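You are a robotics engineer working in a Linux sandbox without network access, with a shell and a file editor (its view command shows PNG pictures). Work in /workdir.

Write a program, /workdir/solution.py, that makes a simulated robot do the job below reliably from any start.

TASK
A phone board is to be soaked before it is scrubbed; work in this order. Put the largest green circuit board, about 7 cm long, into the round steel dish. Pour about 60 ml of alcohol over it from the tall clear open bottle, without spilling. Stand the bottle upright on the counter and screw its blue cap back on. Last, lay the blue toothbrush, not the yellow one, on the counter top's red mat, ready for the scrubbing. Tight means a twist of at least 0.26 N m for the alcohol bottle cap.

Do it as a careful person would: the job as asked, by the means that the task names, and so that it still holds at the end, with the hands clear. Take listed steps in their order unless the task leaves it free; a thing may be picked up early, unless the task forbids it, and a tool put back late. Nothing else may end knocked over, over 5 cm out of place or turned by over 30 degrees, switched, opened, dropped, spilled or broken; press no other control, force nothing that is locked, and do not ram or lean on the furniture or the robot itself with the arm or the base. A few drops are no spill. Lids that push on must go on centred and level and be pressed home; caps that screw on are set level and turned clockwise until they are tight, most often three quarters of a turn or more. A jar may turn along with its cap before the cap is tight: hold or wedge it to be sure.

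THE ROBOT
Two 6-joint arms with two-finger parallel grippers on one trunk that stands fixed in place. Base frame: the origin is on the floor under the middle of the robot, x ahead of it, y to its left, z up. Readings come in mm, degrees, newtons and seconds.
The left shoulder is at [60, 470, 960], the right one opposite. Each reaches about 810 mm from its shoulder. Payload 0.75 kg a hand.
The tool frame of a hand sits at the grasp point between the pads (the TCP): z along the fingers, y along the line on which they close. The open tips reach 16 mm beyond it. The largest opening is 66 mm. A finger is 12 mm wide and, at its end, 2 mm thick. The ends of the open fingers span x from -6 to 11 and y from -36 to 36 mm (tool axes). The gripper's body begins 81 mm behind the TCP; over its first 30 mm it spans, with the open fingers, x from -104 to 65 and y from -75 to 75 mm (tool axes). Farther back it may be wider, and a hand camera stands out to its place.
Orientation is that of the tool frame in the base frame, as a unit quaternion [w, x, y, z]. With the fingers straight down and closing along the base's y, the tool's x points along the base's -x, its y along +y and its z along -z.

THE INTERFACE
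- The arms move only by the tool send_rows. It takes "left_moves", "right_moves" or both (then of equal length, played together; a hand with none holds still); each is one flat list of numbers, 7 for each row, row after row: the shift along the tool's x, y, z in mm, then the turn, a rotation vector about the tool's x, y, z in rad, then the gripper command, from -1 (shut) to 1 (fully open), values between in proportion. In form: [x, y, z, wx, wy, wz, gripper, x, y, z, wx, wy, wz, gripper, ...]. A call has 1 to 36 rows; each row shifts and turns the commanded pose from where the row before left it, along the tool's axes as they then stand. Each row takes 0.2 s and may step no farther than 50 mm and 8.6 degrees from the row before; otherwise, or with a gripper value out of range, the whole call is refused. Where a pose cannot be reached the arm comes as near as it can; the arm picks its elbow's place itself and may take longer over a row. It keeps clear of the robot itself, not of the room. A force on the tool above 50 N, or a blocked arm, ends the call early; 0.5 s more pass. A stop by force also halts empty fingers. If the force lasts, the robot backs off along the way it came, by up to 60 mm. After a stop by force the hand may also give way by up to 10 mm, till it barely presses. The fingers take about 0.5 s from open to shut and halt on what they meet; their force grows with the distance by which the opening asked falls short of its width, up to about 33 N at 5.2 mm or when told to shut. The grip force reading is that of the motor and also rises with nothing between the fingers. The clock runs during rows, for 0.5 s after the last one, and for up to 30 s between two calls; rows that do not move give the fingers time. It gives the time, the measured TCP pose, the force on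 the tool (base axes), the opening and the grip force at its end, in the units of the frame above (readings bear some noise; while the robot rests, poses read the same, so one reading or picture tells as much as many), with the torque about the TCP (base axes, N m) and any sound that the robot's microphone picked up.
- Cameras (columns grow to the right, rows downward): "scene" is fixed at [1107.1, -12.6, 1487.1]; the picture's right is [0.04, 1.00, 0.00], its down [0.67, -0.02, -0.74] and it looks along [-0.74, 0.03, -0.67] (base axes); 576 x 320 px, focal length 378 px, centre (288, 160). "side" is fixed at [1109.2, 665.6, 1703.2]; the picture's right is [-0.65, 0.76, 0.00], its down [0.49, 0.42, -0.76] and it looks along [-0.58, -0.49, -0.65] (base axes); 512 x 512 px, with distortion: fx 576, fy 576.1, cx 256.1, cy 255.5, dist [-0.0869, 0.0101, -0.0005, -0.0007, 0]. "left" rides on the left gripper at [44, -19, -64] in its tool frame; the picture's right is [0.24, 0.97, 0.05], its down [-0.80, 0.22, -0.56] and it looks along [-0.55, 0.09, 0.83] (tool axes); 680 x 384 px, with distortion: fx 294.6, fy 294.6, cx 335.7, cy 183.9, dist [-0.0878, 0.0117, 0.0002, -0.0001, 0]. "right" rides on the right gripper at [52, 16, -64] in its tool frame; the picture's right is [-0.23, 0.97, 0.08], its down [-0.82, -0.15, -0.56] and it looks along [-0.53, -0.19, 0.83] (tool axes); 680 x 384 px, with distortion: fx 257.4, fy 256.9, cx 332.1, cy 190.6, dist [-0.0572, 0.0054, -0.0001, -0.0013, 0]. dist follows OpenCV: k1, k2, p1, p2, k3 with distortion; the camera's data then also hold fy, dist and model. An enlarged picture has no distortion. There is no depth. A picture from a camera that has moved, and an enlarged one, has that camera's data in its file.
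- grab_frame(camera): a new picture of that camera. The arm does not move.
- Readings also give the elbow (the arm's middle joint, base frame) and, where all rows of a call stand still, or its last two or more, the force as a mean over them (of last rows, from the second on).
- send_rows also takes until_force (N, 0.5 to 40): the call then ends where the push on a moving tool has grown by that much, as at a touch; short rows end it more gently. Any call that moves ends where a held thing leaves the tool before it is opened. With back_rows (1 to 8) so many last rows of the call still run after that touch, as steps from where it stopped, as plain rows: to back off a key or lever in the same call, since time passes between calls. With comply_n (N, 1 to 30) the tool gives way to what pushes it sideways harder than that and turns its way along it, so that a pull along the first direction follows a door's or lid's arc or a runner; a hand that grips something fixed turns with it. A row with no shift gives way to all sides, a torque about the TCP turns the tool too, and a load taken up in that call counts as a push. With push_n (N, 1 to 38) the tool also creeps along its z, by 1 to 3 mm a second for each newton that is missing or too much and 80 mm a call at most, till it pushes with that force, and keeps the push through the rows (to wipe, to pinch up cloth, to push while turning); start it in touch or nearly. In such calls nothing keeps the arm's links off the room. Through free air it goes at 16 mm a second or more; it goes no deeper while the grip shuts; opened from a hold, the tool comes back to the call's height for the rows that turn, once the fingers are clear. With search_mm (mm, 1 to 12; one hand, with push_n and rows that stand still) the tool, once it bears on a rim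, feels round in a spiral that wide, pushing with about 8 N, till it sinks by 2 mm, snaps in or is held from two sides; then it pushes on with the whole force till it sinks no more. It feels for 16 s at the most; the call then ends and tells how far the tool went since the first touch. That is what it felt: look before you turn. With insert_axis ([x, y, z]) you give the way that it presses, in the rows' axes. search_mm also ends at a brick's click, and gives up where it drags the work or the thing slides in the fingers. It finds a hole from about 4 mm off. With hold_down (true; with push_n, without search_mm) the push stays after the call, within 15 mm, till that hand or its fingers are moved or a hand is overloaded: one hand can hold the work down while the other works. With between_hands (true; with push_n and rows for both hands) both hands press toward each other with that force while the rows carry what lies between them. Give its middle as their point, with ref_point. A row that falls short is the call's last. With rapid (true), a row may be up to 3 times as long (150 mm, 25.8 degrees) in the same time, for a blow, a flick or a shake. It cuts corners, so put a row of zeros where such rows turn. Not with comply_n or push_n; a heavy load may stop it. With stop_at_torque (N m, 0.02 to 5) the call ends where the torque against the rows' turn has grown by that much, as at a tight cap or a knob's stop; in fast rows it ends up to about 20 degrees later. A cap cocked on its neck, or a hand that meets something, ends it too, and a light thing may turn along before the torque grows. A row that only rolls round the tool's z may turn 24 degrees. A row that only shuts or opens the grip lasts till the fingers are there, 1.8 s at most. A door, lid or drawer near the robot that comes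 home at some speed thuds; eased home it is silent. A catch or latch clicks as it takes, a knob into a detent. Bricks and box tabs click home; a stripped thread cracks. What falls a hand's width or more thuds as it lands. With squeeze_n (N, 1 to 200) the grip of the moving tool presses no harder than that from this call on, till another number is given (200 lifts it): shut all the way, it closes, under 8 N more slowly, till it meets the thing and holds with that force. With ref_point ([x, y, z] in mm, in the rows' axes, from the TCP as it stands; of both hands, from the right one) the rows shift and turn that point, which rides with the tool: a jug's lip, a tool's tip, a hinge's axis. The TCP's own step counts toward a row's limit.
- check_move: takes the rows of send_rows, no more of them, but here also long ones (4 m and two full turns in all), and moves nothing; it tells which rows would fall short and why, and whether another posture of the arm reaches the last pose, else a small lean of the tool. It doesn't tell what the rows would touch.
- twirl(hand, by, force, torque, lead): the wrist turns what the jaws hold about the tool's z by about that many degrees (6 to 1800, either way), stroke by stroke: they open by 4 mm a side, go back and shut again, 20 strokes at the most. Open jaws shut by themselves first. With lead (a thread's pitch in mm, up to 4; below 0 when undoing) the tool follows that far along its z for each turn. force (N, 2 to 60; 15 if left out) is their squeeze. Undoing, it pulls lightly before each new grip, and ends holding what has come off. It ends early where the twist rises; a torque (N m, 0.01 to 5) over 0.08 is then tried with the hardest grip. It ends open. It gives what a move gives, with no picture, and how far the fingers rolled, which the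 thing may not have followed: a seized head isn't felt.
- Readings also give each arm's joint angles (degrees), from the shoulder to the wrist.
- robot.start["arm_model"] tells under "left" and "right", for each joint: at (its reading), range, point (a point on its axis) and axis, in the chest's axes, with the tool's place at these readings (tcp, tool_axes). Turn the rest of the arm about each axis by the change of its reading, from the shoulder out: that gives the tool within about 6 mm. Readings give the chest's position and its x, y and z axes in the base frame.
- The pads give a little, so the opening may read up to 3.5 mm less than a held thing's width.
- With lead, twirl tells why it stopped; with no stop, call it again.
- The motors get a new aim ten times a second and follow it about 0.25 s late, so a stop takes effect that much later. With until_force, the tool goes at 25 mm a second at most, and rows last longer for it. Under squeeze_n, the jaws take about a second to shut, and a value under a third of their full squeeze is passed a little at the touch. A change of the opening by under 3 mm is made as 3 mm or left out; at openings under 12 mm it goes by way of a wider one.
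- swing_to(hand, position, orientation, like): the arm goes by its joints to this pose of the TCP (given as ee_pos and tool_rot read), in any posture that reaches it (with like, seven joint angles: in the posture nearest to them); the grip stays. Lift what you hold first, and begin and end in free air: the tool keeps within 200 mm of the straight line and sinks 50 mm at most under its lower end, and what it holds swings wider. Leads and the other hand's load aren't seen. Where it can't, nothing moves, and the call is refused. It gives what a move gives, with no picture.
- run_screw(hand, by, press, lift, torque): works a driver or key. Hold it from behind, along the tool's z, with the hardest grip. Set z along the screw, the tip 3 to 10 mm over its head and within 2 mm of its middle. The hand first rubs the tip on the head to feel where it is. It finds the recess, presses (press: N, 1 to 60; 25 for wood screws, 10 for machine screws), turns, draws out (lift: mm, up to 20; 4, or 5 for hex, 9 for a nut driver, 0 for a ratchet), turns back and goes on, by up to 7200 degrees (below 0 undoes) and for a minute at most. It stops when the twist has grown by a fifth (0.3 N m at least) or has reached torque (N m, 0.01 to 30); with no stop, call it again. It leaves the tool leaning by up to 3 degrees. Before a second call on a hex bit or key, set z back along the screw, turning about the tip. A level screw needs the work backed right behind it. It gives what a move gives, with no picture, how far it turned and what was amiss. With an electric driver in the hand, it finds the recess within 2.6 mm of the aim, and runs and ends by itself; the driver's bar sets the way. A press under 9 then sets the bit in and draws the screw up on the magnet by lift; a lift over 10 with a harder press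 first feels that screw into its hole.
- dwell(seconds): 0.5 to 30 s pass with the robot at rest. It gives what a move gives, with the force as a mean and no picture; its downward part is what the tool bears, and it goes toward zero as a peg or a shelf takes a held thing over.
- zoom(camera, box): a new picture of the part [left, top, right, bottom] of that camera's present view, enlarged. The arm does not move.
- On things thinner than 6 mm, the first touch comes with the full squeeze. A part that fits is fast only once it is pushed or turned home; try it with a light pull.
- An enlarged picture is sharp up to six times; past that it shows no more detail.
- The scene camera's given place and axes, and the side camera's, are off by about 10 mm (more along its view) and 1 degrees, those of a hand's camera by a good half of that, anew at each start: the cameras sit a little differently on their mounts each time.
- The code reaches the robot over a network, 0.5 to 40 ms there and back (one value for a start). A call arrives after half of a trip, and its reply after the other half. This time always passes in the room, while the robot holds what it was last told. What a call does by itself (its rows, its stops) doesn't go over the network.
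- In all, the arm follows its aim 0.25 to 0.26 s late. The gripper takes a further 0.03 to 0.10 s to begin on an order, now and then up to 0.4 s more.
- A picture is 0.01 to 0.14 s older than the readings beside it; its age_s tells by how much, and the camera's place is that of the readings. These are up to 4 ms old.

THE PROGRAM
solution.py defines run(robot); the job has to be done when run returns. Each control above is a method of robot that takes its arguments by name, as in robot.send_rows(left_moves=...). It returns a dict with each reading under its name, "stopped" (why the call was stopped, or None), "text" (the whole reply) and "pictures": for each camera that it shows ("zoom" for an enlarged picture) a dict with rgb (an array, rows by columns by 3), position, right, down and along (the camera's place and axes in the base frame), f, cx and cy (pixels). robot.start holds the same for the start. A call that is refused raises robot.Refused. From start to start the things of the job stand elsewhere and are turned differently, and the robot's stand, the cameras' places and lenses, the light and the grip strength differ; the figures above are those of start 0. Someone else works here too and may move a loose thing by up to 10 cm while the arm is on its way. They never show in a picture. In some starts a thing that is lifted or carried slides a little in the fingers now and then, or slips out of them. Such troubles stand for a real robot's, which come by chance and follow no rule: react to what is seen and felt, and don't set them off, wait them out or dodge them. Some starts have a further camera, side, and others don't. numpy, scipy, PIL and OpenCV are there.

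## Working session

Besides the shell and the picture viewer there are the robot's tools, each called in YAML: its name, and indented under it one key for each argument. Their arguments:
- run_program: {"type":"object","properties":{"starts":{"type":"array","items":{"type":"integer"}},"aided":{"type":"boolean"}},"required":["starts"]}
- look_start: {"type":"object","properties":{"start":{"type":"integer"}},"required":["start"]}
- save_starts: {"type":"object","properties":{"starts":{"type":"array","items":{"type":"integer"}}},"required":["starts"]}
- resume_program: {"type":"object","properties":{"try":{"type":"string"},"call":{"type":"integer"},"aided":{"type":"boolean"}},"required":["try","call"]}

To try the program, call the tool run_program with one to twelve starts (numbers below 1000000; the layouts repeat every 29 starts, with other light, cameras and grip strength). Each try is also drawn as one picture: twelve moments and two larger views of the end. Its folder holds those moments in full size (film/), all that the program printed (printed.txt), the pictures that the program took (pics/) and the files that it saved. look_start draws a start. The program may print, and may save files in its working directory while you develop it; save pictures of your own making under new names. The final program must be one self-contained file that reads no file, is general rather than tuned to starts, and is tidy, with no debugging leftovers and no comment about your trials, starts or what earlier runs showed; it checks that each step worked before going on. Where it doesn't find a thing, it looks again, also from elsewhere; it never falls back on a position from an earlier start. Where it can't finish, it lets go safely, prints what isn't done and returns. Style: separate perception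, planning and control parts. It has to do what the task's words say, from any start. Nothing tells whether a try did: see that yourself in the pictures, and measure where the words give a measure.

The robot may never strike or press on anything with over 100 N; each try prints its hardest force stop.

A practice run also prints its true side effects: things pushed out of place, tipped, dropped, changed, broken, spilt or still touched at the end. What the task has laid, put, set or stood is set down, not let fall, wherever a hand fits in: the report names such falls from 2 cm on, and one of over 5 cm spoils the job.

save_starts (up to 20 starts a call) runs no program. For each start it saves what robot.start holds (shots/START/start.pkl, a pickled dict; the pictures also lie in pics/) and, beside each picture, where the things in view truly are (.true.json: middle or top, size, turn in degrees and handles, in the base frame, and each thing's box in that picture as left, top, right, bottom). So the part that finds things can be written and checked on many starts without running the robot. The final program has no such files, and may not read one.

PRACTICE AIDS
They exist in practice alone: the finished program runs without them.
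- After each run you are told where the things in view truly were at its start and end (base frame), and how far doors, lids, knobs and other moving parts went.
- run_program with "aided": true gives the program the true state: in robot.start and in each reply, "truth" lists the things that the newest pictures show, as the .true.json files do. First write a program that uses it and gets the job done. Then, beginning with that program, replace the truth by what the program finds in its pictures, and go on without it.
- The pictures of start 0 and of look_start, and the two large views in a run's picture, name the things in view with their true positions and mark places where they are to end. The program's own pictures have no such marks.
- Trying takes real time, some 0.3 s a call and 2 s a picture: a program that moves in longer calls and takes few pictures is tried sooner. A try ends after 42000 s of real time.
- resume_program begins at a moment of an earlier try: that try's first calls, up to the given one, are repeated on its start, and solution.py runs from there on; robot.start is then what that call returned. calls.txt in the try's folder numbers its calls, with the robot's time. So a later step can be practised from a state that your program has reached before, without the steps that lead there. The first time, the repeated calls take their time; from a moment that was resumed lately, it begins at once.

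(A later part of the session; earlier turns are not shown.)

```bash
cd /workdir && wc -l src/*.py dev/*.py && cat src/10_base.py src/20_view.py
```

```text
   242 src/10_base.py
   207 src/20_view.py
   347 src/30_detect.py
    58 src/40_level.py
   484 src/50_plan.py
   291 src/60_control.py
   529 src/70_job.py
    80 dev/ba0.py
    64 dev/ba1.py
     9 dev/common.py
    41 dev/design.py
    41 dev/e1.py
    32 dev/e10.py
    24 dev/e11.py
    14 dev/e12.py
    13 dev/e2.py
    28 dev/e3.py
     9 dev/e4.py
    23 dev/e5.py
    17 dev/e6.py
    20 dev/e7.py
    14 dev/e8.py
    12 dev/e9.py
     7 dev/ed.py
    14 dev/fing.py
    30 dev/fing2.py
    56 dev/fit0.py
    24 dev/fr.py
    17 dev/fr2.py
    42 dev/hook.py
    17 dev/l1.py
    60 dev/lib0.py
    54 dev/lv.py
     8 dev/mem.py
     7 dev/mkscene.py
    15 dev/mont.py
    13 dev/p1.py
    29 dev/p10.py
     4 dev/p11.py
    12 dev/p12.py
     2 dev/p2.py
    13 dev/p3.py
    14 dev/p4.py
    10 dev/p5.py
    17 dev/p6.py
    11 dev/p7.py
    12 dev/p8.py
    11 dev/p9.py
    23 dev/plat.py
    12 dev/res.py
    13 dev/st.py
    11 dev/sv.py
    18 dev/t1.py
     9 dev/t2.py
    12 dev/t3.py
    17 dev/t4.py
    35 dev/t5.py
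     7 dev/tc.py
    10 dev/tr.py
     8 dev/vol.py
    12 dev/x1.py
  3285 total
"""Soak a phone board: board into the dish, alcohol over it, cap on, brush on the mat.

The file has five parts: arm models, perception, planning, control and the job itself.
Lengths are in mm, angles in degrees and poses are 4 x 4 matrices in the base frame.
"""
import itertools
from contextlib import suppress
from dataclasses import dataclass, field, replace
from functools import cached_property, lru_cache

import cv2
import numpy as np
from scipy import ndimage, sparse
from scipy.optimize import brentq, least_squares
from scipy.sparse.csgraph import connected_components
from scipy.spatial import cKDTree
from scipy.spatial.transform import Rotation

HANDS = ("left", "right")
UP = np.array([0.0, 0.0, 1.0])


class Trouble(Exception):
    """A step went wrong and may be tried again."""


# ======================================================================================
# Geometry and arm models
# ======================================================================================

def rot(axis, degrees):
    """Rotation about the x, y or z axis."""
    c, s = np.cos(np.radians(degrees)), np.sin(np.radians(degrees))
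    if axis == "x":
        return np.array([[1, 0, 0], [0, c, -s], [0, s, c]])
    if axis == "y":
        return np.array([[c, 0, s], [0, 1, 0], [-s, 0, c]])
    return np.array([[c, -s, 0], [s, c, 0], [0, 0, 1]])


def from_rotvec(degrees):
    return cv2.Rodrigues(np.radians(np.asarray(degrees, float)))[0]


def to_rotvec(matrix):
    return Rotation.from_matrix(matrix).as_rotvec(degrees=True)


def pose(turn=None, place=(0, 0, 0)):
    result = np.eye(4)
    if turn is not None:
        result[:3, :3] = turn
    result[:3, 3] = place
    return result


def inverse(frame):
    return pose(frame[:3, :3].T, -frame[:3, :3].T @ frame[:3, 3])


def apply(frame, points):
    return np.asarray(points, float) @ frame[:3, :3].T + frame[:3, 3]


def shifted(frame, shift):
    return pose(frame[:3, :3], frame[:3, 3] + shift)


def norm(vectors):
    return np.linalg.norm(vectors, axis=-1)


def unit(vectors):
    return vectors / np.maximum(norm(vectors), 1e-9)[..., None]


def heading(vector):
    return np.degrees(np.arctan2(vector[1], vector[0]))


def wrap(degrees):
    return (degrees + 180) % 360 - 180


def apart(a, b):
    """Distance and angle between two poses."""
    return norm(a[:3, 3] - b[:3, 3]), norm(to_rotvec(a[:3, :3] @ b[:3, :3].T))


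def lean_of(frame):
    """How far a frame's z is from upright."""
    return np.degrees(np.arccos(np.clip(frame[2, 2], -1, 1)))


def levelled(frame, z):
    """A frame set upright, the shortest way, at a height."""
    turn = from_rotvec(lean_of(frame) * unit(np.cross(frame[:3, 2], UP)))
    return pose(turn @ frame[:3, :3], [*frame[:2, 3], z])


def between(a, b, mm, degrees):
    """Evenly spaced poses after a, up to and including b."""
    distance, angle = apart(a, b)
    count = int(max(distance / mm, angle / degrees)) + 1
    turn = to_rotvec(b[:3, :3] @ a[:3, :3].T)
    return [pose(from_rotvec(turn * f) @ a[:3, :3], a[:3, 3] + f * (b[:3, 3] - a[:3, 3]))
            for f in np.arange(1, count + 1) / count]


class ArmModel:
    """Kinematics of one arm. With errors of zero it gives the pose as the motors read it.

    The errors are: joint offsets (6), joint sag per N m (4), the camera's shift and turn
    on its bracket (6), the shoulder's shift (3) and tilt (2), and link lengths (2).
    """

    ERROR_SIZES = np.r_[1, 0.6, 0.6, 3, 3, 3, 0.04, 0.12, 0.15, 0.15, 4, 4, 7, 0.4, 0.4, 0.4,
                        1.5, 1.5, 1.5, 0.1, 0.1, 0.7, 0.7]
    MOVING = [0, 1, 3, 4, 5, 6]
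    TOOL_AXES = rot("y", 90)

    def __init__(self, start, hand, errors=None):
        model = start["arm_model"][hand]
        points = np.array(model["point"])[self.MOVING]
        upper = points[2] - points[1]
        errors = np.zeros(len(self.ERROR_SIZES)) if errors is None else errors
        self.mirror = np.sign(model["axis"][0][2])
        self.limits = np.array(model["range"])[self.MOVING]
        self.crank = np.degrees(np.arccos(unit(upper)[2])) - model["at"][1]
        self.upper = norm(upper) + errors[21]
        self.fore = norm(points[4] - points[2]) + errors[22]
        self.hand = norm(model["tcp"] - points[4])
        self.shoulder = points[1] + np.round(start["chest position"]) + errors[16:19]
        self.tilt = from_rotvec([*errors[19:21], 0])
        self.offset = errors[:6]
        self.sag = np.r_[0, errors[6:10], 0]
        tool = pose(Rotation.from_matrix(np.transpose(model["tool_axes"])).as_matrix(),
                    model["tcp"] + np.round(start["chest position"]))
        self.mount = (inverse(tool) @ picture_pose(start["pictures"][hand])
                      @ pose(from_rotvec(errors[13:16]), errors[10:13]))

    def torques(self, q, load=0.0):
        """Gravity's torque on each joint in N m, with a load in N at the TCP."""
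        upper, fore = np.sin(np.radians([q[1] + self.crank, q[1] + q[2]]))
        wrist = rot("y", q[1] + q[2] - 90) @ rot("x", self.mirror * q[3])
        hand = np.cross(wrist @ rot("y", q[4])[:, 0], -(0.75 + 0.2 * load) * UP)
        elbow = hand[1] + (3.8 + 0.3 * load) * fore
        return np.array([0, elbow + (6.1 + 0.3 * load) * upper, elbow,
                         self.mirror * hand @ wrist[:, 0], hand @ wrist[:, 1], 0])

    def _drift(self, q):
        """How far each joint truly stands from its reading."""
        return self.offset + self.sag * self.torques(q)

    def links(self, q):
        """Elbow, wrist and tool pose at joint readings q."""
        q = q + self._drift(q)
        plane = self.tilt @ rot("z", self.mirror * q[0])
        elbow = self.shoulder + self.upper * plane @ rot("y", q[1] + self.crank)[:, 2]
        fore = plane @ rot("y", q[1] + q[2] - 90)
        wrist = elbow + self.fore * fore[:, 0]
        turn = (fore @ rot("x", self.mirror * q[3]) @ rot("y", q[4])
                @ rot("x", self.mirror * q[5]) @ self.TOOL_AXES)
        return elbow, wrist, pose(turn, wrist + self.hand * turn[:, 2])

    def tool(self, q):
        return self.links(q)[2]

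    def camera(self, q):
        return self.tool(q) @ self.mount

    def postures(self, tool):
        """The joint readings (two wrist postures) that put the tool at this pose."""
        wrist = self.tilt.T @ (tool[:3, 3] - self.hand * tool[:3, 2] - self.shoulder)
        reach = norm(wrist)
        if not 100 < reach < self.upper + self.fore:
            return []
        a, b = self.upper, self.fore
        bend = np.degrees(np.arccos((reach ** 2 - a * a - b * b) / (2 * a * b)))
        lean = np.degrees(np.arccos(wrist[2] / reach)
                          - np.arccos((a * a + reach ** 2 - b * b) / (2 * a * reach)))
        fore = self.tilt @ rot("z", heading(wrist)) @ rot("y", lean + bend - 90)
        rest = fore.T @ tool[:3, :3] @ self.TOOL_AXES.T
        found = []
        for sign in (1, -1):
            roll = heading([-sign * rest[2, 0], sign * rest[1, 0]])
            pitch = sign * np.degrees(np.arccos(np.clip(rest[0, 0], -1, 1)))
            twist = heading([sign * rest[0, 2], sign * rest[0, 1]])
            q = np.array([self.mirror * heading(wrist), lean - self.crank, bend + self.crank,
                          self.mirror * roll, pitch, self.mirror * twist])
            found.append(q - self._drift(q - self.offset))
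        return found

    def slack(self, q):
        """Degrees left to the nearest joint limit; a nearly straight elbow counts as one."""
        return min(np.min(q - self.limits[:, 0]), np.min(self.limits[:, 1] - q), q[2] - 26)

    def solve(self, tool, near):
        """The allowed posture for this pose that is nearest to another, or None."""
        allowed = [q for q in self.postures(tool) if self.slack(q) > 2]
        return min(allowed, key=lambda q: np.abs(q - near).sum(), default=None)


def picture_pose(picture):
    axes = np.transpose([picture["right"], picture["down"], picture["along"]])
    return pose(Rotation.from_matrix(axes).as_matrix(), picture["position"])


def pointing(azimuth, dip, roll=0.0):
    """Tool orientation: fingers toward an azimuth, dipped below level, rolled about z."""
    return rot("z", azimuth) @ rot("y", 90 + dip) @ rot("z", roll)


def circle(radius, z, count=48):
    angles = np.linspace(0, 2 * np.pi, count, endpoint=False)
    return np.c_[radius * np.cos(angles), radius * np.sin(angles), np.full(count, z)]


def box(xs, ys, zs):
    return np.array(list(itertools.product(xs, ys, zs)), float)


def wire(corners, step):
    """Points along the twelve edges of a box or wedge, at most a step apart."""
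    edges = [(corners[i], corners[i | bit]) for i in range(8) for bit in (1, 2, 4) if not i & bit]
    return np.vstack([np.linspace(a, b, int(norm(b - a) / step) + 2) for a, b in edges])


def finger_parts(gap):
    """The two wedge-shaped fingers in the tool frame."""
    wedge = np.vstack([box((-3, 9), (0, 2.5), [16]), box((-22, 22), (5, 26), [-40])])
    return [(wedge + [0, gap / 2, 0]) * [1, side, 1] for side in (1, -1)]


def body_parts(gap, camera):
    """Finger roots, rail, motor, bracket and camera of a hand, as boxes in the tool frame."""
    root = box((-22, 22), (gap / 2 + 5, gap / 2 + 30), (-73, -40))
    return [root, root * [1, -1, 1], box((-28, 28), (-78, 78), (-97, -73)),
            box((-38, 30), (-32, 32), (-200, -97)), box((-106, -35), (-25, 25), (-138, -93)),
            box((-10, 17), (-13, 13), (-26, -2)) + camera]


# ======================================================================================
# Perception: pictures and self-calibration
# ======================================================================================

class View:
    """A picture with the pose of its camera."""

    def __init__(self, picture, frame, hand=None, q=None, gap=0.0):
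        self.rgb = picture["rgb"]
        self.size = np.array(self.rgb.shape[1::-1])
        self.focal = np.array([picture["f"], picture.get("fy", picture["f"])])
        self.centre = np.array([picture["cx"], picture["cy"]]) - 0.5
        self.dist = np.array(picture.get("dist", np.zeros(5)), float)
        self.frame = frame
        self.hand, self.q, self.gap = hand, q, gap
        self.blockers = []

    @property
    def eye(self):
        return self.frame[:3, 3]

    def project(self, points):
        """Pixels of base-frame points; far outside the picture for those out of sight."""
        local = (np.asarray(points, float) - self.eye) @ self.frame[:3, :3]
        depth = np.maximum(local[..., 2], 1e-3)
        x, y = local[..., 0] / depth, local[..., 1] / depth
        k1, k2, p1, p2, k3 = self.dist[:5]
        r2 = np.minimum(x * x + y * y, 6)
        radial = 1 + r2 * (k1 + r2 * (k2 + r2 * k3))
        bent = np.stack([x * radial + 2 * p1 * x * y + p2 * (r2 + 2 * x * x),
                         y * radial + 2 * p2 * x * y + p1 * (r2 + 2 * y * y)], -1)
        return np.where(r2[..., None] < 6, bent * self.focal + self.centre, -1e4)

    def slopes(self, pixels):
        """Undistorted (x / z, y / z) of pixels."""
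        matrix = np.r_[np.c_[np.diag(self.focal), self.centre], [[0, 0, 1]]]
        pixels = np.asarray(pixels, float)
        flat = cv2.undistortPointsIter(pixels.reshape(-1, 1, 2), matrix, self.dist, None, None,
                                       (cv2.TERM_CRITERIA_COUNT, 12, 0))
        return flat.reshape(pixels.shape)

    @cached_property
    def hidden(self):
        """Mask of the pixels that the blockers (hands and what they hold) cover."""
        mask = np.zeros(self.rgb.shape[:2], np.uint8)
        for points in self.blockers:
            pixels = self.project(points)
            pixels = pixels[pixels[:, 0] > -1e4].astype(np.int32)
            if len(pixels) > 2:
                cv2.fillConvexPoly(mask, cv2.convexHull(pixels), 1)
        reach = 2 * int(0.018 * self.focal[0]) + 1
        return cv2.dilate(mask, np.ones((reach, reach), np.uint8)) > 0

    @cached_property
    def white(self):
        """The log colour of the light greys in the picture."""
        shown = np.log(self.rgb[~self.hidden][::7] + 10.0)
        greys = shown[(np.ptp(shown, axis=1) < 0.35) & (shown.max(1) < np.log(262))]
        greys = greys if len(greys) > 50 else np.full((1, 3), np.log(200))
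        light = greys.mean(1)
        return np.median(greys[light > np.percentile(light, 90) - 0.35], axis=0)

    def sample(self, cue, pixels):
        """A cue's values at a grid of pixels; NaN where nothing is seen."""
        return cv2.remap(cue_picture(self, cue), pixels.astype(np.float32), None, cv2.INTER_LINEAR,
                         borderValue=np.nan)


@lru_cache(maxsize=26)
def cue_picture(view, cue):
    """A picture of one quality, free of colour cast and exposure; NaN where hidden."""
    logs = np.log(cv2.GaussianBlur(view.rgb.astype(np.float32), (0, 0), 0.6) + 10)
    r, g, b = cv2.split(logs - view.white.astype(np.float32))
    dark, scale = -(r + g + b) / 3, float(np.sqrt(view.focal[0] / 280))

    def edge():
        slope = np.hypot(*np.gradient(cv2.GaussianBlur(dark, (0, 0), 0.7 * scale)))
        return ramp(slope * scale, 0.015, 0.05)

    def cover():
        return np.max([ramp(dark, 0.3, 0.5), ramp(np.ptp([r, g, b], axis=0), 0.12, 0.2), edge()], 0)

    picture = {"dark": lambda: dark, "edge": edge, "cover": cover,
               "blueness": lambda: np.minimum(b - r, 2 * (b - g)),
               "blue": lambda: ramp(np.minimum(b - r, 2 * (b - g)), 0.1, 0.4),
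               "red": lambda: ramp(r - g - 0.7 * np.maximum(g - b, 0), 0.25, 0.4),
               "circuit": lambda: cover() * ramp(g - np.maximum(r, b), -0.3, -0.15)}[cue]()
    return np.where(view.hidden, np.float32("nan"), picture)


def ramp(values, low, high):
    return np.clip((values - low) / (high - low), 0, 1)


def match_features(views):
    """Features seen in several views, as (view index, feature index, slopes) arrays."""
    sift = cv2.SIFT_create(1500, contrastThreshold=0.012, enable_precise_upscale=True)
    slopes, codes = [], []
    for view in views:
        keys, code = sift.detectAndCompute(cv2.cvtColor(view.rgb, cv2.COLOR_RGB2GRAY), None)
        slopes.append(view.slopes([key.pt for key in keys]) if keys else np.zeros((0, 2)))
        codes.append(np.sqrt(code / code.sum(1, keepdims=True)) if keys else None)
    first = np.cumsum([0] + [len(s) for s in slopes])
    links = [np.zeros((0, 2), int)]
    for i, j in itertools.combinations(range(len(views)), 2):
        if min(len(slopes[i]), len(slopes[j])) < 15:
            continue
        distance = 2 - 2 * codes[i] @ codes[j].T
        best = distance.argmin(1)
        two = np.partition(distance, 1, axis=1)
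        a = np.flatnonzero((two[:, 0] < 0.62 * two[:, 1])
                           & (distance.argmin(0)[best] == np.arange(len(best))))
        b = best[a]
        across = unit(np.cross(views[j].eye - views[i].eye,
                               np.c_[slopes[i][a], np.ones(len(a))] @ views[i].frame[:3, :3].T))
        other = unit(np.c_[slopes[j][b], np.ones(len(b))] @ views[j].frame[:3, :3].T)
        likely = np.abs((across * other).sum(1)) < 0.2
        likely &= norm(slopes[i][a] - slopes[j][b]) > 0.01
        a, b = a[likely], b[likely]
        if len(a) < 15:
            continue
        _, good = cv2.findEssentialMat(slopes[i][a], slopes[j][b], np.eye(3), cv2.USAC_ACCURATE,
                                       0.999, 0.003)
        if good is not None and good.sum() >= 14:
            links.append(np.c_[a + first[i], b + first[j]][good[:, 0] > 0])
    links = np.vstack(links)
    graph = sparse.coo_matrix((np.ones(len(links)), links.T), shape=(first[-1],) * 2)
    track = connected_components(graph, directed=False)[1]
    owner = np.repeat(np.arange(len(views)), np.diff(first))
    count = np.bincount(track)
    distinct = np.bincount(np.unique(np.c_[track, owner], axis=0)[:, 0])
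    keep = ((count >= 2) & (count == distinct))[track]
    return owner[keep], np.unique(track[keep], return_inverse=True)[1], np.vstack(slopes)[keep]


def sum_by(index, values):
    total = np.zeros((index.max() + 1,) + values.shape[1:])
    np.add.at(total, index, values)
    return total


def triangulate(frames, track, slopes):
    """Where the sight lines of each track meet; frames holds one camera pose a sighting."""
    rays = unit(np.einsum("nij,nj->ni", frames[:, :3, :3], np.c_[slopes, np.ones(len(slopes))]))
    across = np.eye(3) - rays[:, :, None] * rays[:, None]
    eyes = frames[:, :3, 3]
    pull = np.einsum("nij,nj->ni", across, eyes) + 1e-4 * (eyes + 500 * rays)
    return np.linalg.solve(sum_by(track, across + 1e-4 * np.eye(3)),
                           sum_by(track, pull)[..., None])[..., 0]


def calibrate(start, views):
    """Find both arms' errors by bundle adjustment of their cameras' pictures.

    Returns the true arm models, the well-fixed feature points and the median miss in pixels.
    """
    owner, track, slopes = match_features(views)
    if len(owner) < 300:
        raise Trouble("the hand cameras see too little to calibrate the arms")
    sizes = ArmModel.ERROR_SIZES
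    side = np.array([HANDS.index(view.hand) for view in views])

    def cameras(errors):
        models = [ArmModel(start, hand, e) for hand, e in zip(HANDS, errors)]
        return np.array([models[s].camera(view.q) for s, view in zip(side, views)])

    errors = np.zeros((2, len(sizes)))
    frames = cameras(errors)
    effect = np.zeros((len(views), 6, 2, len(sizes)))
    for k, step in enumerate(0.01 * np.eye(len(sizes))):
        moved = cameras(errors + step)
        turn = np.radians(to_rotvec(moved[:, :3, :3] @ frames[:, :3, :3].transpose(0, 2, 1)))
        effect[np.arange(len(views)), :, side, k] = 100 * np.c_[(moved - frames)[:, :3, 3], turn]
    effect = effect.reshape(len(views), 6, -1)[owner]
    prior = np.diag(np.tile(sizes ** -2.0, 2))
    focal = np.array([view.focal[0] for view in views])[owner, None]

    for tolerance in np.maximum(30 * 0.72 ** np.arange(22), 0.6):
        if tolerance > 1.5:
            points = triangulate(frames[owner], track, slopes)
        back = frames[owner, :3, :3].transpose(0, 2, 1)
        sight = points[track] - frames[owner, :3, 3]
        local = np.einsum("nij,nj->ni", back, sight)
        depth = np.maximum(local[:, 2:], 60)
        miss = (local[:, :2] / depth - slopes) * focal
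        weight = (local[:, 2] > 60) / (1 + (norm(miss) / tolerance) ** 2) / tolerance ** 2
        by_point = (focal / depth)[..., None] * (
            back[:, :2] - (local[:, :2] / depth)[..., None] * back[:, 2:])
        by_error = np.concatenate([-by_point, np.cross(by_point, sight[:, None])], 2) @ effect
        point_t = weight[:, None, None] * by_point.transpose(0, 2, 1)
        error_t = weight[:, None, None] * by_error.transpose(0, 2, 1)
        spread = np.linalg.inv(sum_by(track, point_t @ by_point) + 1e-6 * np.eye(3))
        pull = sum_by(track, point_t @ miss[..., None])
        mixed = sum_by(track, error_t @ by_point)
        normal = (np.tensordot(error_t, by_error, ([0, 2], [0, 1]))
                  - np.tensordot(mixed @ spread, mixed, ([0, 2], [0, 2])))
        slope = (error_t @ miss[..., None]).sum(0) - (mixed @ spread @ pull).sum(0)
        step = -np.linalg.solve(normal + prior, slope + prior @ errors.reshape(-1, 1))
        errors += step.reshape(2, -1)
        points -= np.clip(spread @ (pull + mixed.transpose(0, 2, 1) @ step), -60, 60)[..., 0]
        frames = cameras(errors)

    sure = (np.bincount(track, norm(miss) < 1) >= 3) & (np.einsum("nii->n", spread) < 25)
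    models = {hand: ArmModel(start, hand, e) for hand, e in zip(HANDS, errors)}
    return models, points[sure], float(np.median(norm(miss)))
```

```bash
cd /workdir && cat src/50_plan.py
```

```text
# ======================================================================================
# Planning
# ======================================================================================

WIDEST_GAP = 66.0
FINGERTIP = np.array([3.0, 0.0, 16.0])
PLATFORM_FRONT, PLATFORM_TOP = 202.0, 872.0
CLUTTER_HEIGHT = 112.0
SAFE_TILT = 66.0
ROW_SECONDS, PAUSE_ROWS = 0.2, 4
# The flow over the lip in ml/s for each squared millilitre of excess, and the usual lag in ml.
WEIR_FLOW, LIP_LAG = 0.009, 15.0

# The board's own edge is too thin to pinch, so the fingertips take the connector at its end.
CONNECTOR = np.array([-34.5, 6.7, 1.0])
# The cap's underside in the tool frame, and the wrist's roll at either end of a stroke.
CAP_IN_TOOL, WRIST_STROKE = np.array([0.0, 0.0, 19.0]), 160.0


@dataclass(frozen=True)
class Handling:
    """How a thing is handled: the fingers' gaps, their squeeze in N and the way down."""

    look_gap: float
    take_gap: float
    good_gaps: tuple
    free_gap: float
    squeeze: float
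    hover: float


HANDLING = {"board": Handling(66, 18, (6, 9.5), 14, 14, 66),
            "bottle": Handling(66, 66, (47, 60), 66, 25, 14),
            "cap": Handling(48, 48, (25, 32), 42, 18, 26),
            "brush": Handling(44, 28, (6, 18), 22, 18, 36)}
# Upright cylinders (x, radius, height) that enclose each thing.
HULLS = {"board": [(-14, 29, 4), (14, 29, 4)], "dish": [(0, 50, 43)], "cap": [(0, 15.5, 16)],
         "bottle": [(0, 29.5, 106), (0, 25, 114), (0, 20, 122), (0, 15.5, 151)],
         "brush": [(x, 9, 14) for x in range(-84, 85, 14)], "mat": []}
# Points on the skin of the things that are carried.
SKINS = {"board": wire(box((-31, 31), (-21, 21), (0, 4)), 22),
         "brush": wire(box((-92, 92), (-5, 5), (2, 12)), 22),
         "cap": np.vstack([circle(CAP_RADIUS, z, 10) for z in (0, CAP_HEIGHT)]),
         "bottle": np.vstack([circle(np.interp(z, *BOTTLE_PROFILE), z, 12)
                              for z in (0, 25, 50, 75, 96, 103, 110, 117, 124, 148)])}
# Hand poses (x, y, z, azimuth, dip, roll) of the left arm, mirrored for the right, which
# cover the counter and turn every joint enough for the calibration.
SURVEY = [(410, 400, 1160, 30, 50, -160), (590, 370, 1040, 0, 40, 140),
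          (380, 80, 1160, 20, 40, 180), (360, 280, 1040, 20, 40, 160),
          (340, 280, 1160, -40, 50, 60), (470, 400, 1040, -20, 40, 0),
          (300, 60, 1160, 0, 70, 60), (520, 290, 1040, -50, 80, -100),
          (310, -20, 1080, -10, 40, 0), (420, 390, 1160, -80, 50, 180),
          (440, 380, 1160, -50, 40, 180), (360, 380, 1160, -20, 50, -140)]
REST = (340, 400, 1090, -55, 90, 0)


def mirrored(hand, x, y, z, azimuth, dip, roll):
    side = 1 if hand == "left" else -1
    return pose(pointing(side * azimuth, dip, side * roll), [x, side * y, z])


def posture_for(arm, tool):
    """The usual posture, with the wrist pitched down, for a tool pose."""
    for q in arm.model.postures(tool)[:1]:
        if arm.model.slack(q) > 0:
            return q
    raise Trouble(f"the {arm.hand} arm doesn't reach")


def rest_posture(arm):
    return posture_for(arm, mirrored(arm.hand, *REST))


def fine_steps(model, a, b, mm, degrees):
    """Postures after a up to b, so close that the tool steps at most mm and degrees."""
    count = int(np.abs(b - a).max() / (2 * degrees)) + 1
    while True:
        steps = np.linspace(a, b, count + 1)
        tools = [model.tool(q) for q in steps]
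        worst = np.max([np.divide(apart(*pair), (mm, degrees)) for pair in zip(tools, tools[1:])])
        if worst <= 1:
            return list(steps[1:])
        count = int(count * worst) + 1


def trace(model, q, tools):
    """Postures that lead from q in straight lines through the tool poses, or None."""
    path = []
    for before, after in zip([model.tool(q), *tools], tools):
        for tool in between(before, after, 15, 5):
            nearest = model.solve(tool, q)
            if nearest is None or np.abs(nearest - q).max() > 16:
                return None
            path.append(q := nearest)
    return path


def lifting(arm, height):
    """Postures that lift the tool straight up, by less where the arm's reach ends."""
    paths = (trace(arm.model, arm.goal, [shifted(arm.tool, share * height * UP)])
             for share in (1, 0.7, 0.4))
    return next((path for path in paths if path), [arm.goal])


def top_grasp(tips, yaw, lean=0.0, roll=0.0):
    """Tool pose in a thing's frame, from above, with the fingertips at a point."""
    turn = rot("x", roll) @ pointing(yaw, 90 - lean)
    return pose(turn, tips + 6 * abs(np.sin(np.radians(lean))) * UP) @ pose(None, -FINGERTIP)


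def side_grasp(azimuth, dip, height):
    """Tool pose in the bottle's frame."""
    return pose(pointing(azimuth, dip), height * UP) @ pose(None, [0, 0, 4])


def backed_off(tool):
    """The pose from which a side grasp is approached."""
    return shifted(tool, 12 * UP - 70 * unit(tool[:3, 2] * [1, 1, 0]))


def dipping(dish, yaw, slope):
    """The board's frame with its far end on the dish's floor and the hand leaning off the rim."""
    return (pose(rot("z", yaw), dish[:3, 3]) @ pose(rot("y", slope), [35, -6, DISH_FLOOR + 1])
            @ pose(None, [-34, 0, 0]))


def capping(shoulder, bottle, cap, height, tilt=0.0, slide=0.0):
    """The tool pose that holds the cap at a height over the lip, with the wrist wound back.

    cap is its underside's place in the tool. The cap is tilted down toward the shoulder, about
    the lip's near edge, and shifted that way by the slide.
    """
    level = pointing(180, 90, -WRIST_STROKE)
    return (pose(rot("z", heading(shoulder - bottle[:3, 3])), apply(bottle, BOTTLE_HEIGHT * UP))
            @ pose(rot("y", tilt), [NECK_RADIUS + slide, 0, height])
            @ pose(level, -level @ cap - [NECK_RADIUS, 0, 0]))


def pouring(dish, azimuth, tilt):
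    """The bottle's frame when tipped toward an azimuth, with its lip low over the dish."""
    back = np.interp(tilt, [0, 30, SAFE_TILT], [82, 42, 14])
    frame = pose(rot("y", tilt), [-back, 0, 0]) @ pose(None, [-NECK_RADIUS, 0, -BOTTLE_HEIGHT])
    heights = np.arange(BOTTLE_HEIGHT)
    x, _, z = apply(frame, np.c_[np.interp(heights, *BOTTLE_PROFILE), 0 * heights, heights]).T
    floor = np.interp(-x - DISH_RADIUS, [4, 9, 11], [DISH_HEIGHT + 7, DISH_HEIGHT, 14])
    return pose(rot("z", azimuth), dish[:3, 3] + np.max(floor - z) * UP) @ frame


def volume_kept(tilt):
    """The millilitres that stay in the bottle when it is held at a tilt for long."""
    z = np.arange(1.5, BOTTLE_HEIGHT)
    radii = np.interp(z, *BOTTLE_PROFILE) - BOTTLE_WALL
    edge = np.clip((radii[-1] - (BOTTLE_HEIGHT - z) / np.tan(np.radians(tilt))) / radii, -1, 1)
    return np.sum(radii ** 2 * (np.arccos(edge) - edge * np.sqrt(1 - edge ** 2))) / 1000


def tilt_keeping(volume):
    return brentq(lambda tilt: volume_kept(tilt) - np.clip(volume, 5, 250), 60, 110)


def volume_after(volume, tilts, lag):
    """What is left after one row at each tilt; lag is the excess that clings to the lip."""
    for tilt in tilts:
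        volume -= ROW_SECONDS * WEIR_FLOW * max(volume - volume_kept(tilt) - lag, 0) ** 2
    return volume


def lag_shown(volume, tilts, rest):
    """The lag that explains the rest which was seen after a pour."""
    return min(np.arange(-20, 45, 0.5), key=lambda lag: abs(volume_after(volume, tilts, lag) - rest))


def dose_tilts(volume, rest, lag):
    """Tilts, one a row, that pour a volume down to a rest: the slow way in and the way out."""
    brim = tilt_keeping(volume)

    def profile(top):
        return ([*np.arange(brim - 3, brim), *np.linspace(brim, top, int((top - brim) / 0.36) + 2)],
                [*[top] * 14, *(top - np.cumsum([1, 2, 3, 3, 3, 3]))])

    def excess(top):
        way_in, way_out = profile(top)
        return volume_after(volume, [*way_in, *[top] * PAUSE_ROWS, *way_out], lag) - rest

    return profile(min(brim + np.arange(0.5, 13, 0.05), key=lambda top: abs(excess(top))))


@lru_cache
def hand_points(model, gap):
    body = body_parts(gap, model.mount[:3, 3])
    return np.unique(np.vstack([wire(part, 18) for part in finger_parts(gap)]
                               + [wire(part, 28) for part in body]), axis=0)


def arm_points(model, q, gap):
    """Points on the hand and along the forearm, and the radius that goes with each."""
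    elbow, wrist, tool = model.links(q)
    hand = apply(tool, hand_points(model, round(gap)))
    return np.vstack([hand, np.linspace(wrist, elbow, 9)]), np.r_[np.zeros(len(hand)), [42] * 9]


@dataclass
class Choice:
    """A planned way to take or put a thing: the posture to start from and the pose to reach."""

    cost: float
    q: np.ndarray
    tool: np.ndarray


NO_WAY = Choice(np.inf, None, None)


class Planner:
    """Chooses grasps and collision-free paths. It only reads the arms' state."""

    def __init__(self, scene):
        self.scene = scene

    def checker(self, arm, gap=None, held=None, skip=(), others=()):
        """A function that tells a posture's distance from known things and from clutter.

        held is the carried thing's (name, frame in the tool); others are postures that the
        other arm is going to take.
        """
        scene = self.scene
        gap = arm.gap if gap is None else gap
        skip = {*skip, *(held or ())[:1]}
        hulls = np.array([[*apply(frame, [x, 0, height]), radius]
                          for name, frame in scene.things.items() if name not in skip
                          for x, radius, height in HULLS[name]] + [[0, 0, 0, 0]])
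        other_points, other_radii = map(np.concatenate, zip(*(
            arm_points(arm.other.model, q, WIDEST_GAP) for q in others or [arm.other.q])))
        trees = [(cKDTree(other_points[other_radii == r]), r) for r in np.unique(other_radii)]

        def room(q):
            points, radii = arm_points(arm.model, q, gap)
            if held:
                points = np.vstack([points, apply(arm.model.tool(q) @ held[1], SKINS[held[0]])])
                radii = np.r_[radii, np.zeros(len(points) - len(radii))]
            x, y, z = points.T
            aside = np.hypot(x[:, None] - hulls[:, 0], y[:, None] - hulls[:, 1]) - hulls[:, 3]
            known = [np.maximum(aside, z[:, None] - hulls[:, 2]).min(1), z - scene.counter + 12,
                     np.maximum(x - PLATFORM_FRONT, z - PLATFORM_TOP)]
            known += [tree.query(points, distance_upper_bound=140)[0] - r for tree, r in trees]
            clutter = np.maximum(scene.ground.read(scene.ground.clutter_distance, points),
                                 z - scene.counter - CLUTTER_HEIGHT)
            return np.array([np.min(known - radii), np.min(clutter - radii)])

        return room

    @staticmethod
    def risk(arm, room, path):
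        """The cost of passing close to things or to joint limits; infinite for a collision."""
        if path is None:
            return np.inf
        known, clutter = np.min([room(q) for q in path[::-2]], axis=0)
        slack = min(min(arm.model.slack(q), abs(q[4]) - 5) for q in path)
        if known < 2:
            return np.inf
        return 4 * max(12 - known, 0) + 2 * max(4 - clutter, 0) + 2 * max(9 - slack, 0)

    def approach(self, arm, room, options, back, wrists=(1,)):
        """The best of several (cost, tool pose), reached in a straight line from back(pose).

        wrists holds the signs that the wrist's pitch may have.
        """
        best = NO_WAY
        for cost, tool in sorted(options, key=lambda option: option[0]):
            if cost >= best.cost:
                break
            for q in arm.model.postures(back(tool)):
                if arm.model.slack(q) > 2 and np.sign(q[4]) in wrists:
                    path = trace(arm.model, q, [tool])
                    total = cost + self.risk(arm, room, path and [q, *path])
                    best = min(best, Choice(total, q, tool), key=lambda choice: choice.cost)
        return best

    def route(self, arm, goal):
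        """Postures from the arm's present one to a goal, over whatever stands between."""
        room = self.checker(arm, held=arm.held)
        ends = [arm.goal, goal]
        need = np.min([[28, 12], room(ends[0]) - 3, room(ends[1]) - 3], axis=0)
        best = (-np.inf, None)
        for via, lift in itertools.product(([], [rest_posture(arm)]), (0, 50, 110, 180, 260)):
            path = [self.raised(arm, ends[0], lift), *via, self.raised(arm, goal, lift), goal]
            spare = min(np.min(room(q) - need) for a, b in zip([ends[0], *path], path)
                        for q in fine_steps(arm.model, a, b, 25, 12))
            if spare >= 0:
                return path
            best = max(best, (spare, path), key=lambda pair: pair[0])
        if best[0] < -6:
            raise Trouble(f"the {arm.hand} arm has no free way")
        return best[1]

    def raised(self, arm, q, height):
        """A posture like q with the tool at least so high over the counter."""
        tool = arm.model.tool(q)
        lift = max(self.scene.counter + height - tool[2, 3], 0) * UP
        inward = unit((arm.model.shoulder - tool[:3, 3]) * [1, 1, 0])
        found = (arm.model.solve(shifted(tool, lift + pull * inward), q) for pull in (0, 20, 50, 90))
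        return next((p for p in found if p is not None), q) if lift.any() else q

    def vantage(self, arm, target, dip, distance, avoid=(), others=(), beside=None):
        """A posture from which the arm's camera sees a target, but not along given azimuths.

        beside is a second point that is to show in the picture, to one side of the target.
        """
        room = self.checker(arm, held=arm.held, others=others)
        blockers, radii = arm_points(arm.other.model, arm.other.q, arm.other.gap)
        if "bottle" in self.scene.things:
            bottle = apply(self.scene.things["bottle"], np.outer(range(0, 150, 25), UP))
            if norm(bottle - target).min() > 30:
                blockers, radii = np.vstack([blockers, bottle]), np.r_[radii, [29] * len(bottle)]
        options = []
        for azimuth, drop in itertools.product(range(-180, 180, 15), (0, -6, 12)):
            sight = pointing(azimuth, dip - drop)[:, 2]
            nearer = (target - blockers) @ sight > 40
            free = (norm(np.cross(blockers - target, sight)) - radii)[nearer].min(initial=99)
            cost = 8 * abs(drop) + 8 * max(55 - free, 0)
            cost += sum(8 * max(60 - abs(wrap(azimuth - other)), 0) for other in avoid)
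            for roll in range(0, 360, 30):
                camera = pose(pointing(azimuth, dip - drop, roll) @ rot("x", -18),
                              target - distance * sight)
                _, y, z = apply(inverse(camera), target if beside is None else beside)
                total = cost + 2000 * max(abs(y / z + 0.3) - 0.12, 0)
                for q in arm.model.postures(camera @ inverse(arm.model.mount))[:1]:
                    if arm.model.slack(q) > 5 and q[4] > 15:
                        options.append((total + np.abs(q - arm.q) @ [1, 1, 1, 0.5, 0.5, 0.3], q))
        for _, q in sorted(options, key=lambda option: option[0]):
            if np.all(room(q) > [32, 15]):
                return q
        raise Trouble(f"the {arm.hand} camera finds no place to look from")

    def place(self, arm, name, grasp):
        """Where to put down the board or the brush, which is held with a given grasp."""
        room = self.checker(arm, HANDLING[name].free_gap, (name, inverse(grasp)),
                            ["dish"] if name == "board" else [])
        if name == "board":
            options = [(3 * (slope - 16), dipping(self.scene.things["dish"], yaw, slope) @ grasp)
                       for yaw in range(0, 360, 10) for slope in (16, 22, 28)]
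            options = [(cost + 0.02 * apart(tool, arm.tool)[1], tool) for cost, tool in options]
        else:
            mat = self.scene.things["mat"]
            front = -np.sign(mat[0, 1])
            options = [(abs(roll) + abs(skew) + abs(shift - 6), mat
                        @ pose(rot("z", yaw + skew) @ rot("x", roll), [0, front * shift, 7])
                        @ shifted(grasp, -5 * UP))
                       for yaw in (0, 180) for roll in range(-49, 50, 7)
                       for shift, skew in ((6, 0), (6, 10), (6, -10), (18, 0), (18, 6), (18, -6), (28, 0))]
        return self.approach(arm, room, options, lambda t: shifted(t, HANDLING[name].hover * UP))

    def pick(self, arm, name, others=()):
        """How to take the board, the cap or the brush from the counter.

        The cap is taken with its axis on that of the wrist.
        """
        if name == "board":
            grasps = [(3 * lean + 8 * abs(roll), top_grasp(CONNECTOR, 90 + 90 * way, way * lean, roll))
                      for way in (1, -1) for lean in (0, 8, 16) for roll in (0, -4, 4, -8, 8)]
        elif name == "brush":
            grasps = [(0.2 * x + 0.5 * abs(lean) + 1.5 * abs(roll),
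                       top_grasp((x, 0, 0.22 * abs(roll)), yaw, lean, roll))
                      for x in (10, 40) for yaw in (0, 180) for lean in range(-30, 31, 15)
                      for roll in (-16, -8, 0, 8, 16)]
        else:
            grasps = [(0, pose(pointing(yaw, 90), CAP_IN_TOOL)) for yaw in range(0, 360, 15)]
        room_to_look, room = (self.checker(arm, gap, skip=[name], others=others)
                              for gap in (HANDLING[name].look_gap, HANDLING[name].take_gap))
        best = NO_WAY
        for cost, grasp in sorted(grasps, key=lambda option: option[0]):
            tool = self.scene.things[name] @ grasp
            cost += 0.03 * apart(tool, arm.tool)[1]
            if cost < best.cost:
                choice = self.approach(arm, room, [(cost, tool)], lambda t: shifted(t, 55 * UP))
                if choice.cost < best.cost and name != "cap":
                    choice.cost += 0.2 * self.risk(arm, room_to_look, [choice.q])
                    choice.cost += self.place(arm, name, grasp).cost
                best = min(best, choice, key=lambda choice: choice.cost)
        return best

    def bottle_grasps(self, arm, bottle, cost, dip, height):
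        """Side grasps of the bottle standing at a frame, as (cost, tool pose)."""
        outward = heading(bottle[:3, 3] - arm.model.shoulder)
        return [(cost + 0.2 * abs(abs(swing) - 30),
                 pose(None, bottle[:3, 3]) @ side_grasp(outward + swing, dip, height))
                for swing in range(-72, 73, 6)]

    def side_approach(self, arm, options, wrists=(1, -1), others=()):
        room = self.checker(arm, WIDEST_GAP, skip=["bottle"], others=others)
        return self.approach(arm, room, options, backed_off, wrists)

    def steady(self, arm):
        """How to hold the standing bottle so that the other hand can take and turn the cap."""
        bottle, cost, others = self.scene.things["bottle"], 0, []
        over = pose(None, bottle[:3, 3]) @ top_grasp((BOTTLE_HEIGHT + 22) * UP, 0)
        if arm.other.model.solve(over, arm.other.q) is None:
            return NO_WAY
        if self.scene.on_counter("cap"):
            cap = self.pick(arm.other, "cap", [rest_posture(arm)])
            if cap.q is None:
                return NO_WAY
            cost, others = cap.cost, [cap.q, arm.other.model.solve(cap.tool, cap.q)]
        return self.side_approach(arm, self.bottle_grasps(arm, bottle, cost, 10, 72), others=others)

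    def take_bottle(self, arm):
        """How to take the bottle so that it can be poured into the dish."""
        bottle = self.scene.things["bottle"]
        choices = [self.side_approach(arm, self.bottle_grasps(arm, bottle, *style), [wrist])
                   for style in ((0, 22, 64), (6, 10, 75), (12, 25, 78), (24, 10, 88))
                   for wrist in (1, -1)]
        for choice in sorted(choices, key=lambda choice: choice.cost):
            if choice.cost < np.inf and self.pour(
                    arm, arm.model.solve(choice.tool, choice.q), inverse(bottle) @ choice.tool):
                return choice
        return NO_WAY

    def carry(self, arm, q, grasp, bottle):
        """Postures that carry the upright bottle to a frame, as low as is free; or None."""
        room = self.checker(arm, held=("bottle", inverse(grasp)))
        ends = [arm.model.tool(q) @ inverse(grasp), bottle]
        for height in (14, 32, 60, 125):
            over = [shifted(end, (self.scene.counter + height - end[2, 3]) * UP) for end in ends]
            path = trace(arm.model, q, [frame @ grasp for frame in (*over, bottle)])
            if path:
                need = np.min([[14, 8], room(path[0]) - 2, room(path[-1]) - 2], axis=0)
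                if all(np.all(room(step) >= need) for step in path):
                    return path
        return None

    def pour(self, arm, q, grasp):
        """The best way to pour from posture q, as a function from tilt to bottle frame."""
        dish = self.scene.things["dish"]
        room = self.checker(arm, held=("bottle", inverse(grasp)), skip=["dish", "board"])
        ways = []
        for azimuth, spin in itertools.product(range(-180, 180, 15), (-60, -40, 40, 60)):
            def frames(tilt, azimuth=azimuth, spin=spin):
                return pouring(dish, azimuth, tilt) @ pose(rot("z", spin - heading(grasp[:3, 2])))

            swing = abs(wrap(azimuth + spin - heading(arm.model.tool(q)[:3, 2])))
            first = arm.model.solve(frames(0) @ grasp, q) if swing < 100 else None
            if first is not None:
                tools = [frames(tilt) @ grasp for tilt in range(0, 105, 8)]
                risk = self.risk(arm, room, trace(arm.model, first, tools))
                ways.append((risk + 0.1 * swing + 0.3 * (60 - abs(spin)), frames, tools))
        for cost, frames, tools in sorted(ways, key=lambda way: way[0]):
            path = self.carry(arm, q, grasp, frames(0)) if cost < np.inf else None
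            if path and trace(arm.model, path[-1], tools):
                return frames
        return None

    def stand(self, arm, grasp, capper):
        """A frame on bare counter to stand the bottle at, where both hands can work on it."""
        ground, things = self.scene.ground, self.scene.things
        now = arm.tool @ inverse(grasp)
        spots = grid((280, -240), (560, 200), 14).reshape(-1, 2)

        def gap_to(*points):
            return np.min([norm(spots - point[:2]) for point in points], axis=0)

        brush, mat = (gap_to(*apply(things[name], box((-70, 0, 70), [0], [0])))
                      for name in ("brush", "mat"))
        cap, dish = gap_to(things["cap"][:3, 3]), gap_to(things["dish"][:3, 3])
        bare = ground.read(ground.bare_radius, spots)
        excess = np.maximum([gap_to(now[:3, 3]), gap_to(capper.model.shoulder) - 480, 115 - cap,
                             115 - dish, 110 - brush, 170 - mat, 55 - bare], 0)
        costs = [0.03, 0.4, 0.6, 0.5, 0.5, 0.3, 1.0] @ excess
        free = np.flatnonzero((bare > 38) & (cap > 75) & (dish > 88) & (brush > 60))
        best = (np.inf, None)
        for index in free[np.argsort(costs[free])]:
            if costs[index] + 8 >= best[0]:
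                break
            bottle = pose(None, [*spots[index], self.scene.counter])
            later = Planner(replace(self.scene, things={**things, "bottle": bottle}))
            cost = costs[index] + later.steady(capper.other).cost
            for swing in (0, 25, -25, 50, -50) if cost < best[0] else ():
                frame = bottle @ pose(rot("z", heading(now[:3, 0]) + swing))
                total = self.side_approach(arm, [(cost + 0.1 * abs(swing), frame @ grasp)],
                                           [np.sign(arm.q[4])]).cost
                if total < best[0] and self.carry(arm, arm.goal, grasp, frame):
                    best = (total, frame)
        note("stand", best[0])
        return best[1]
```

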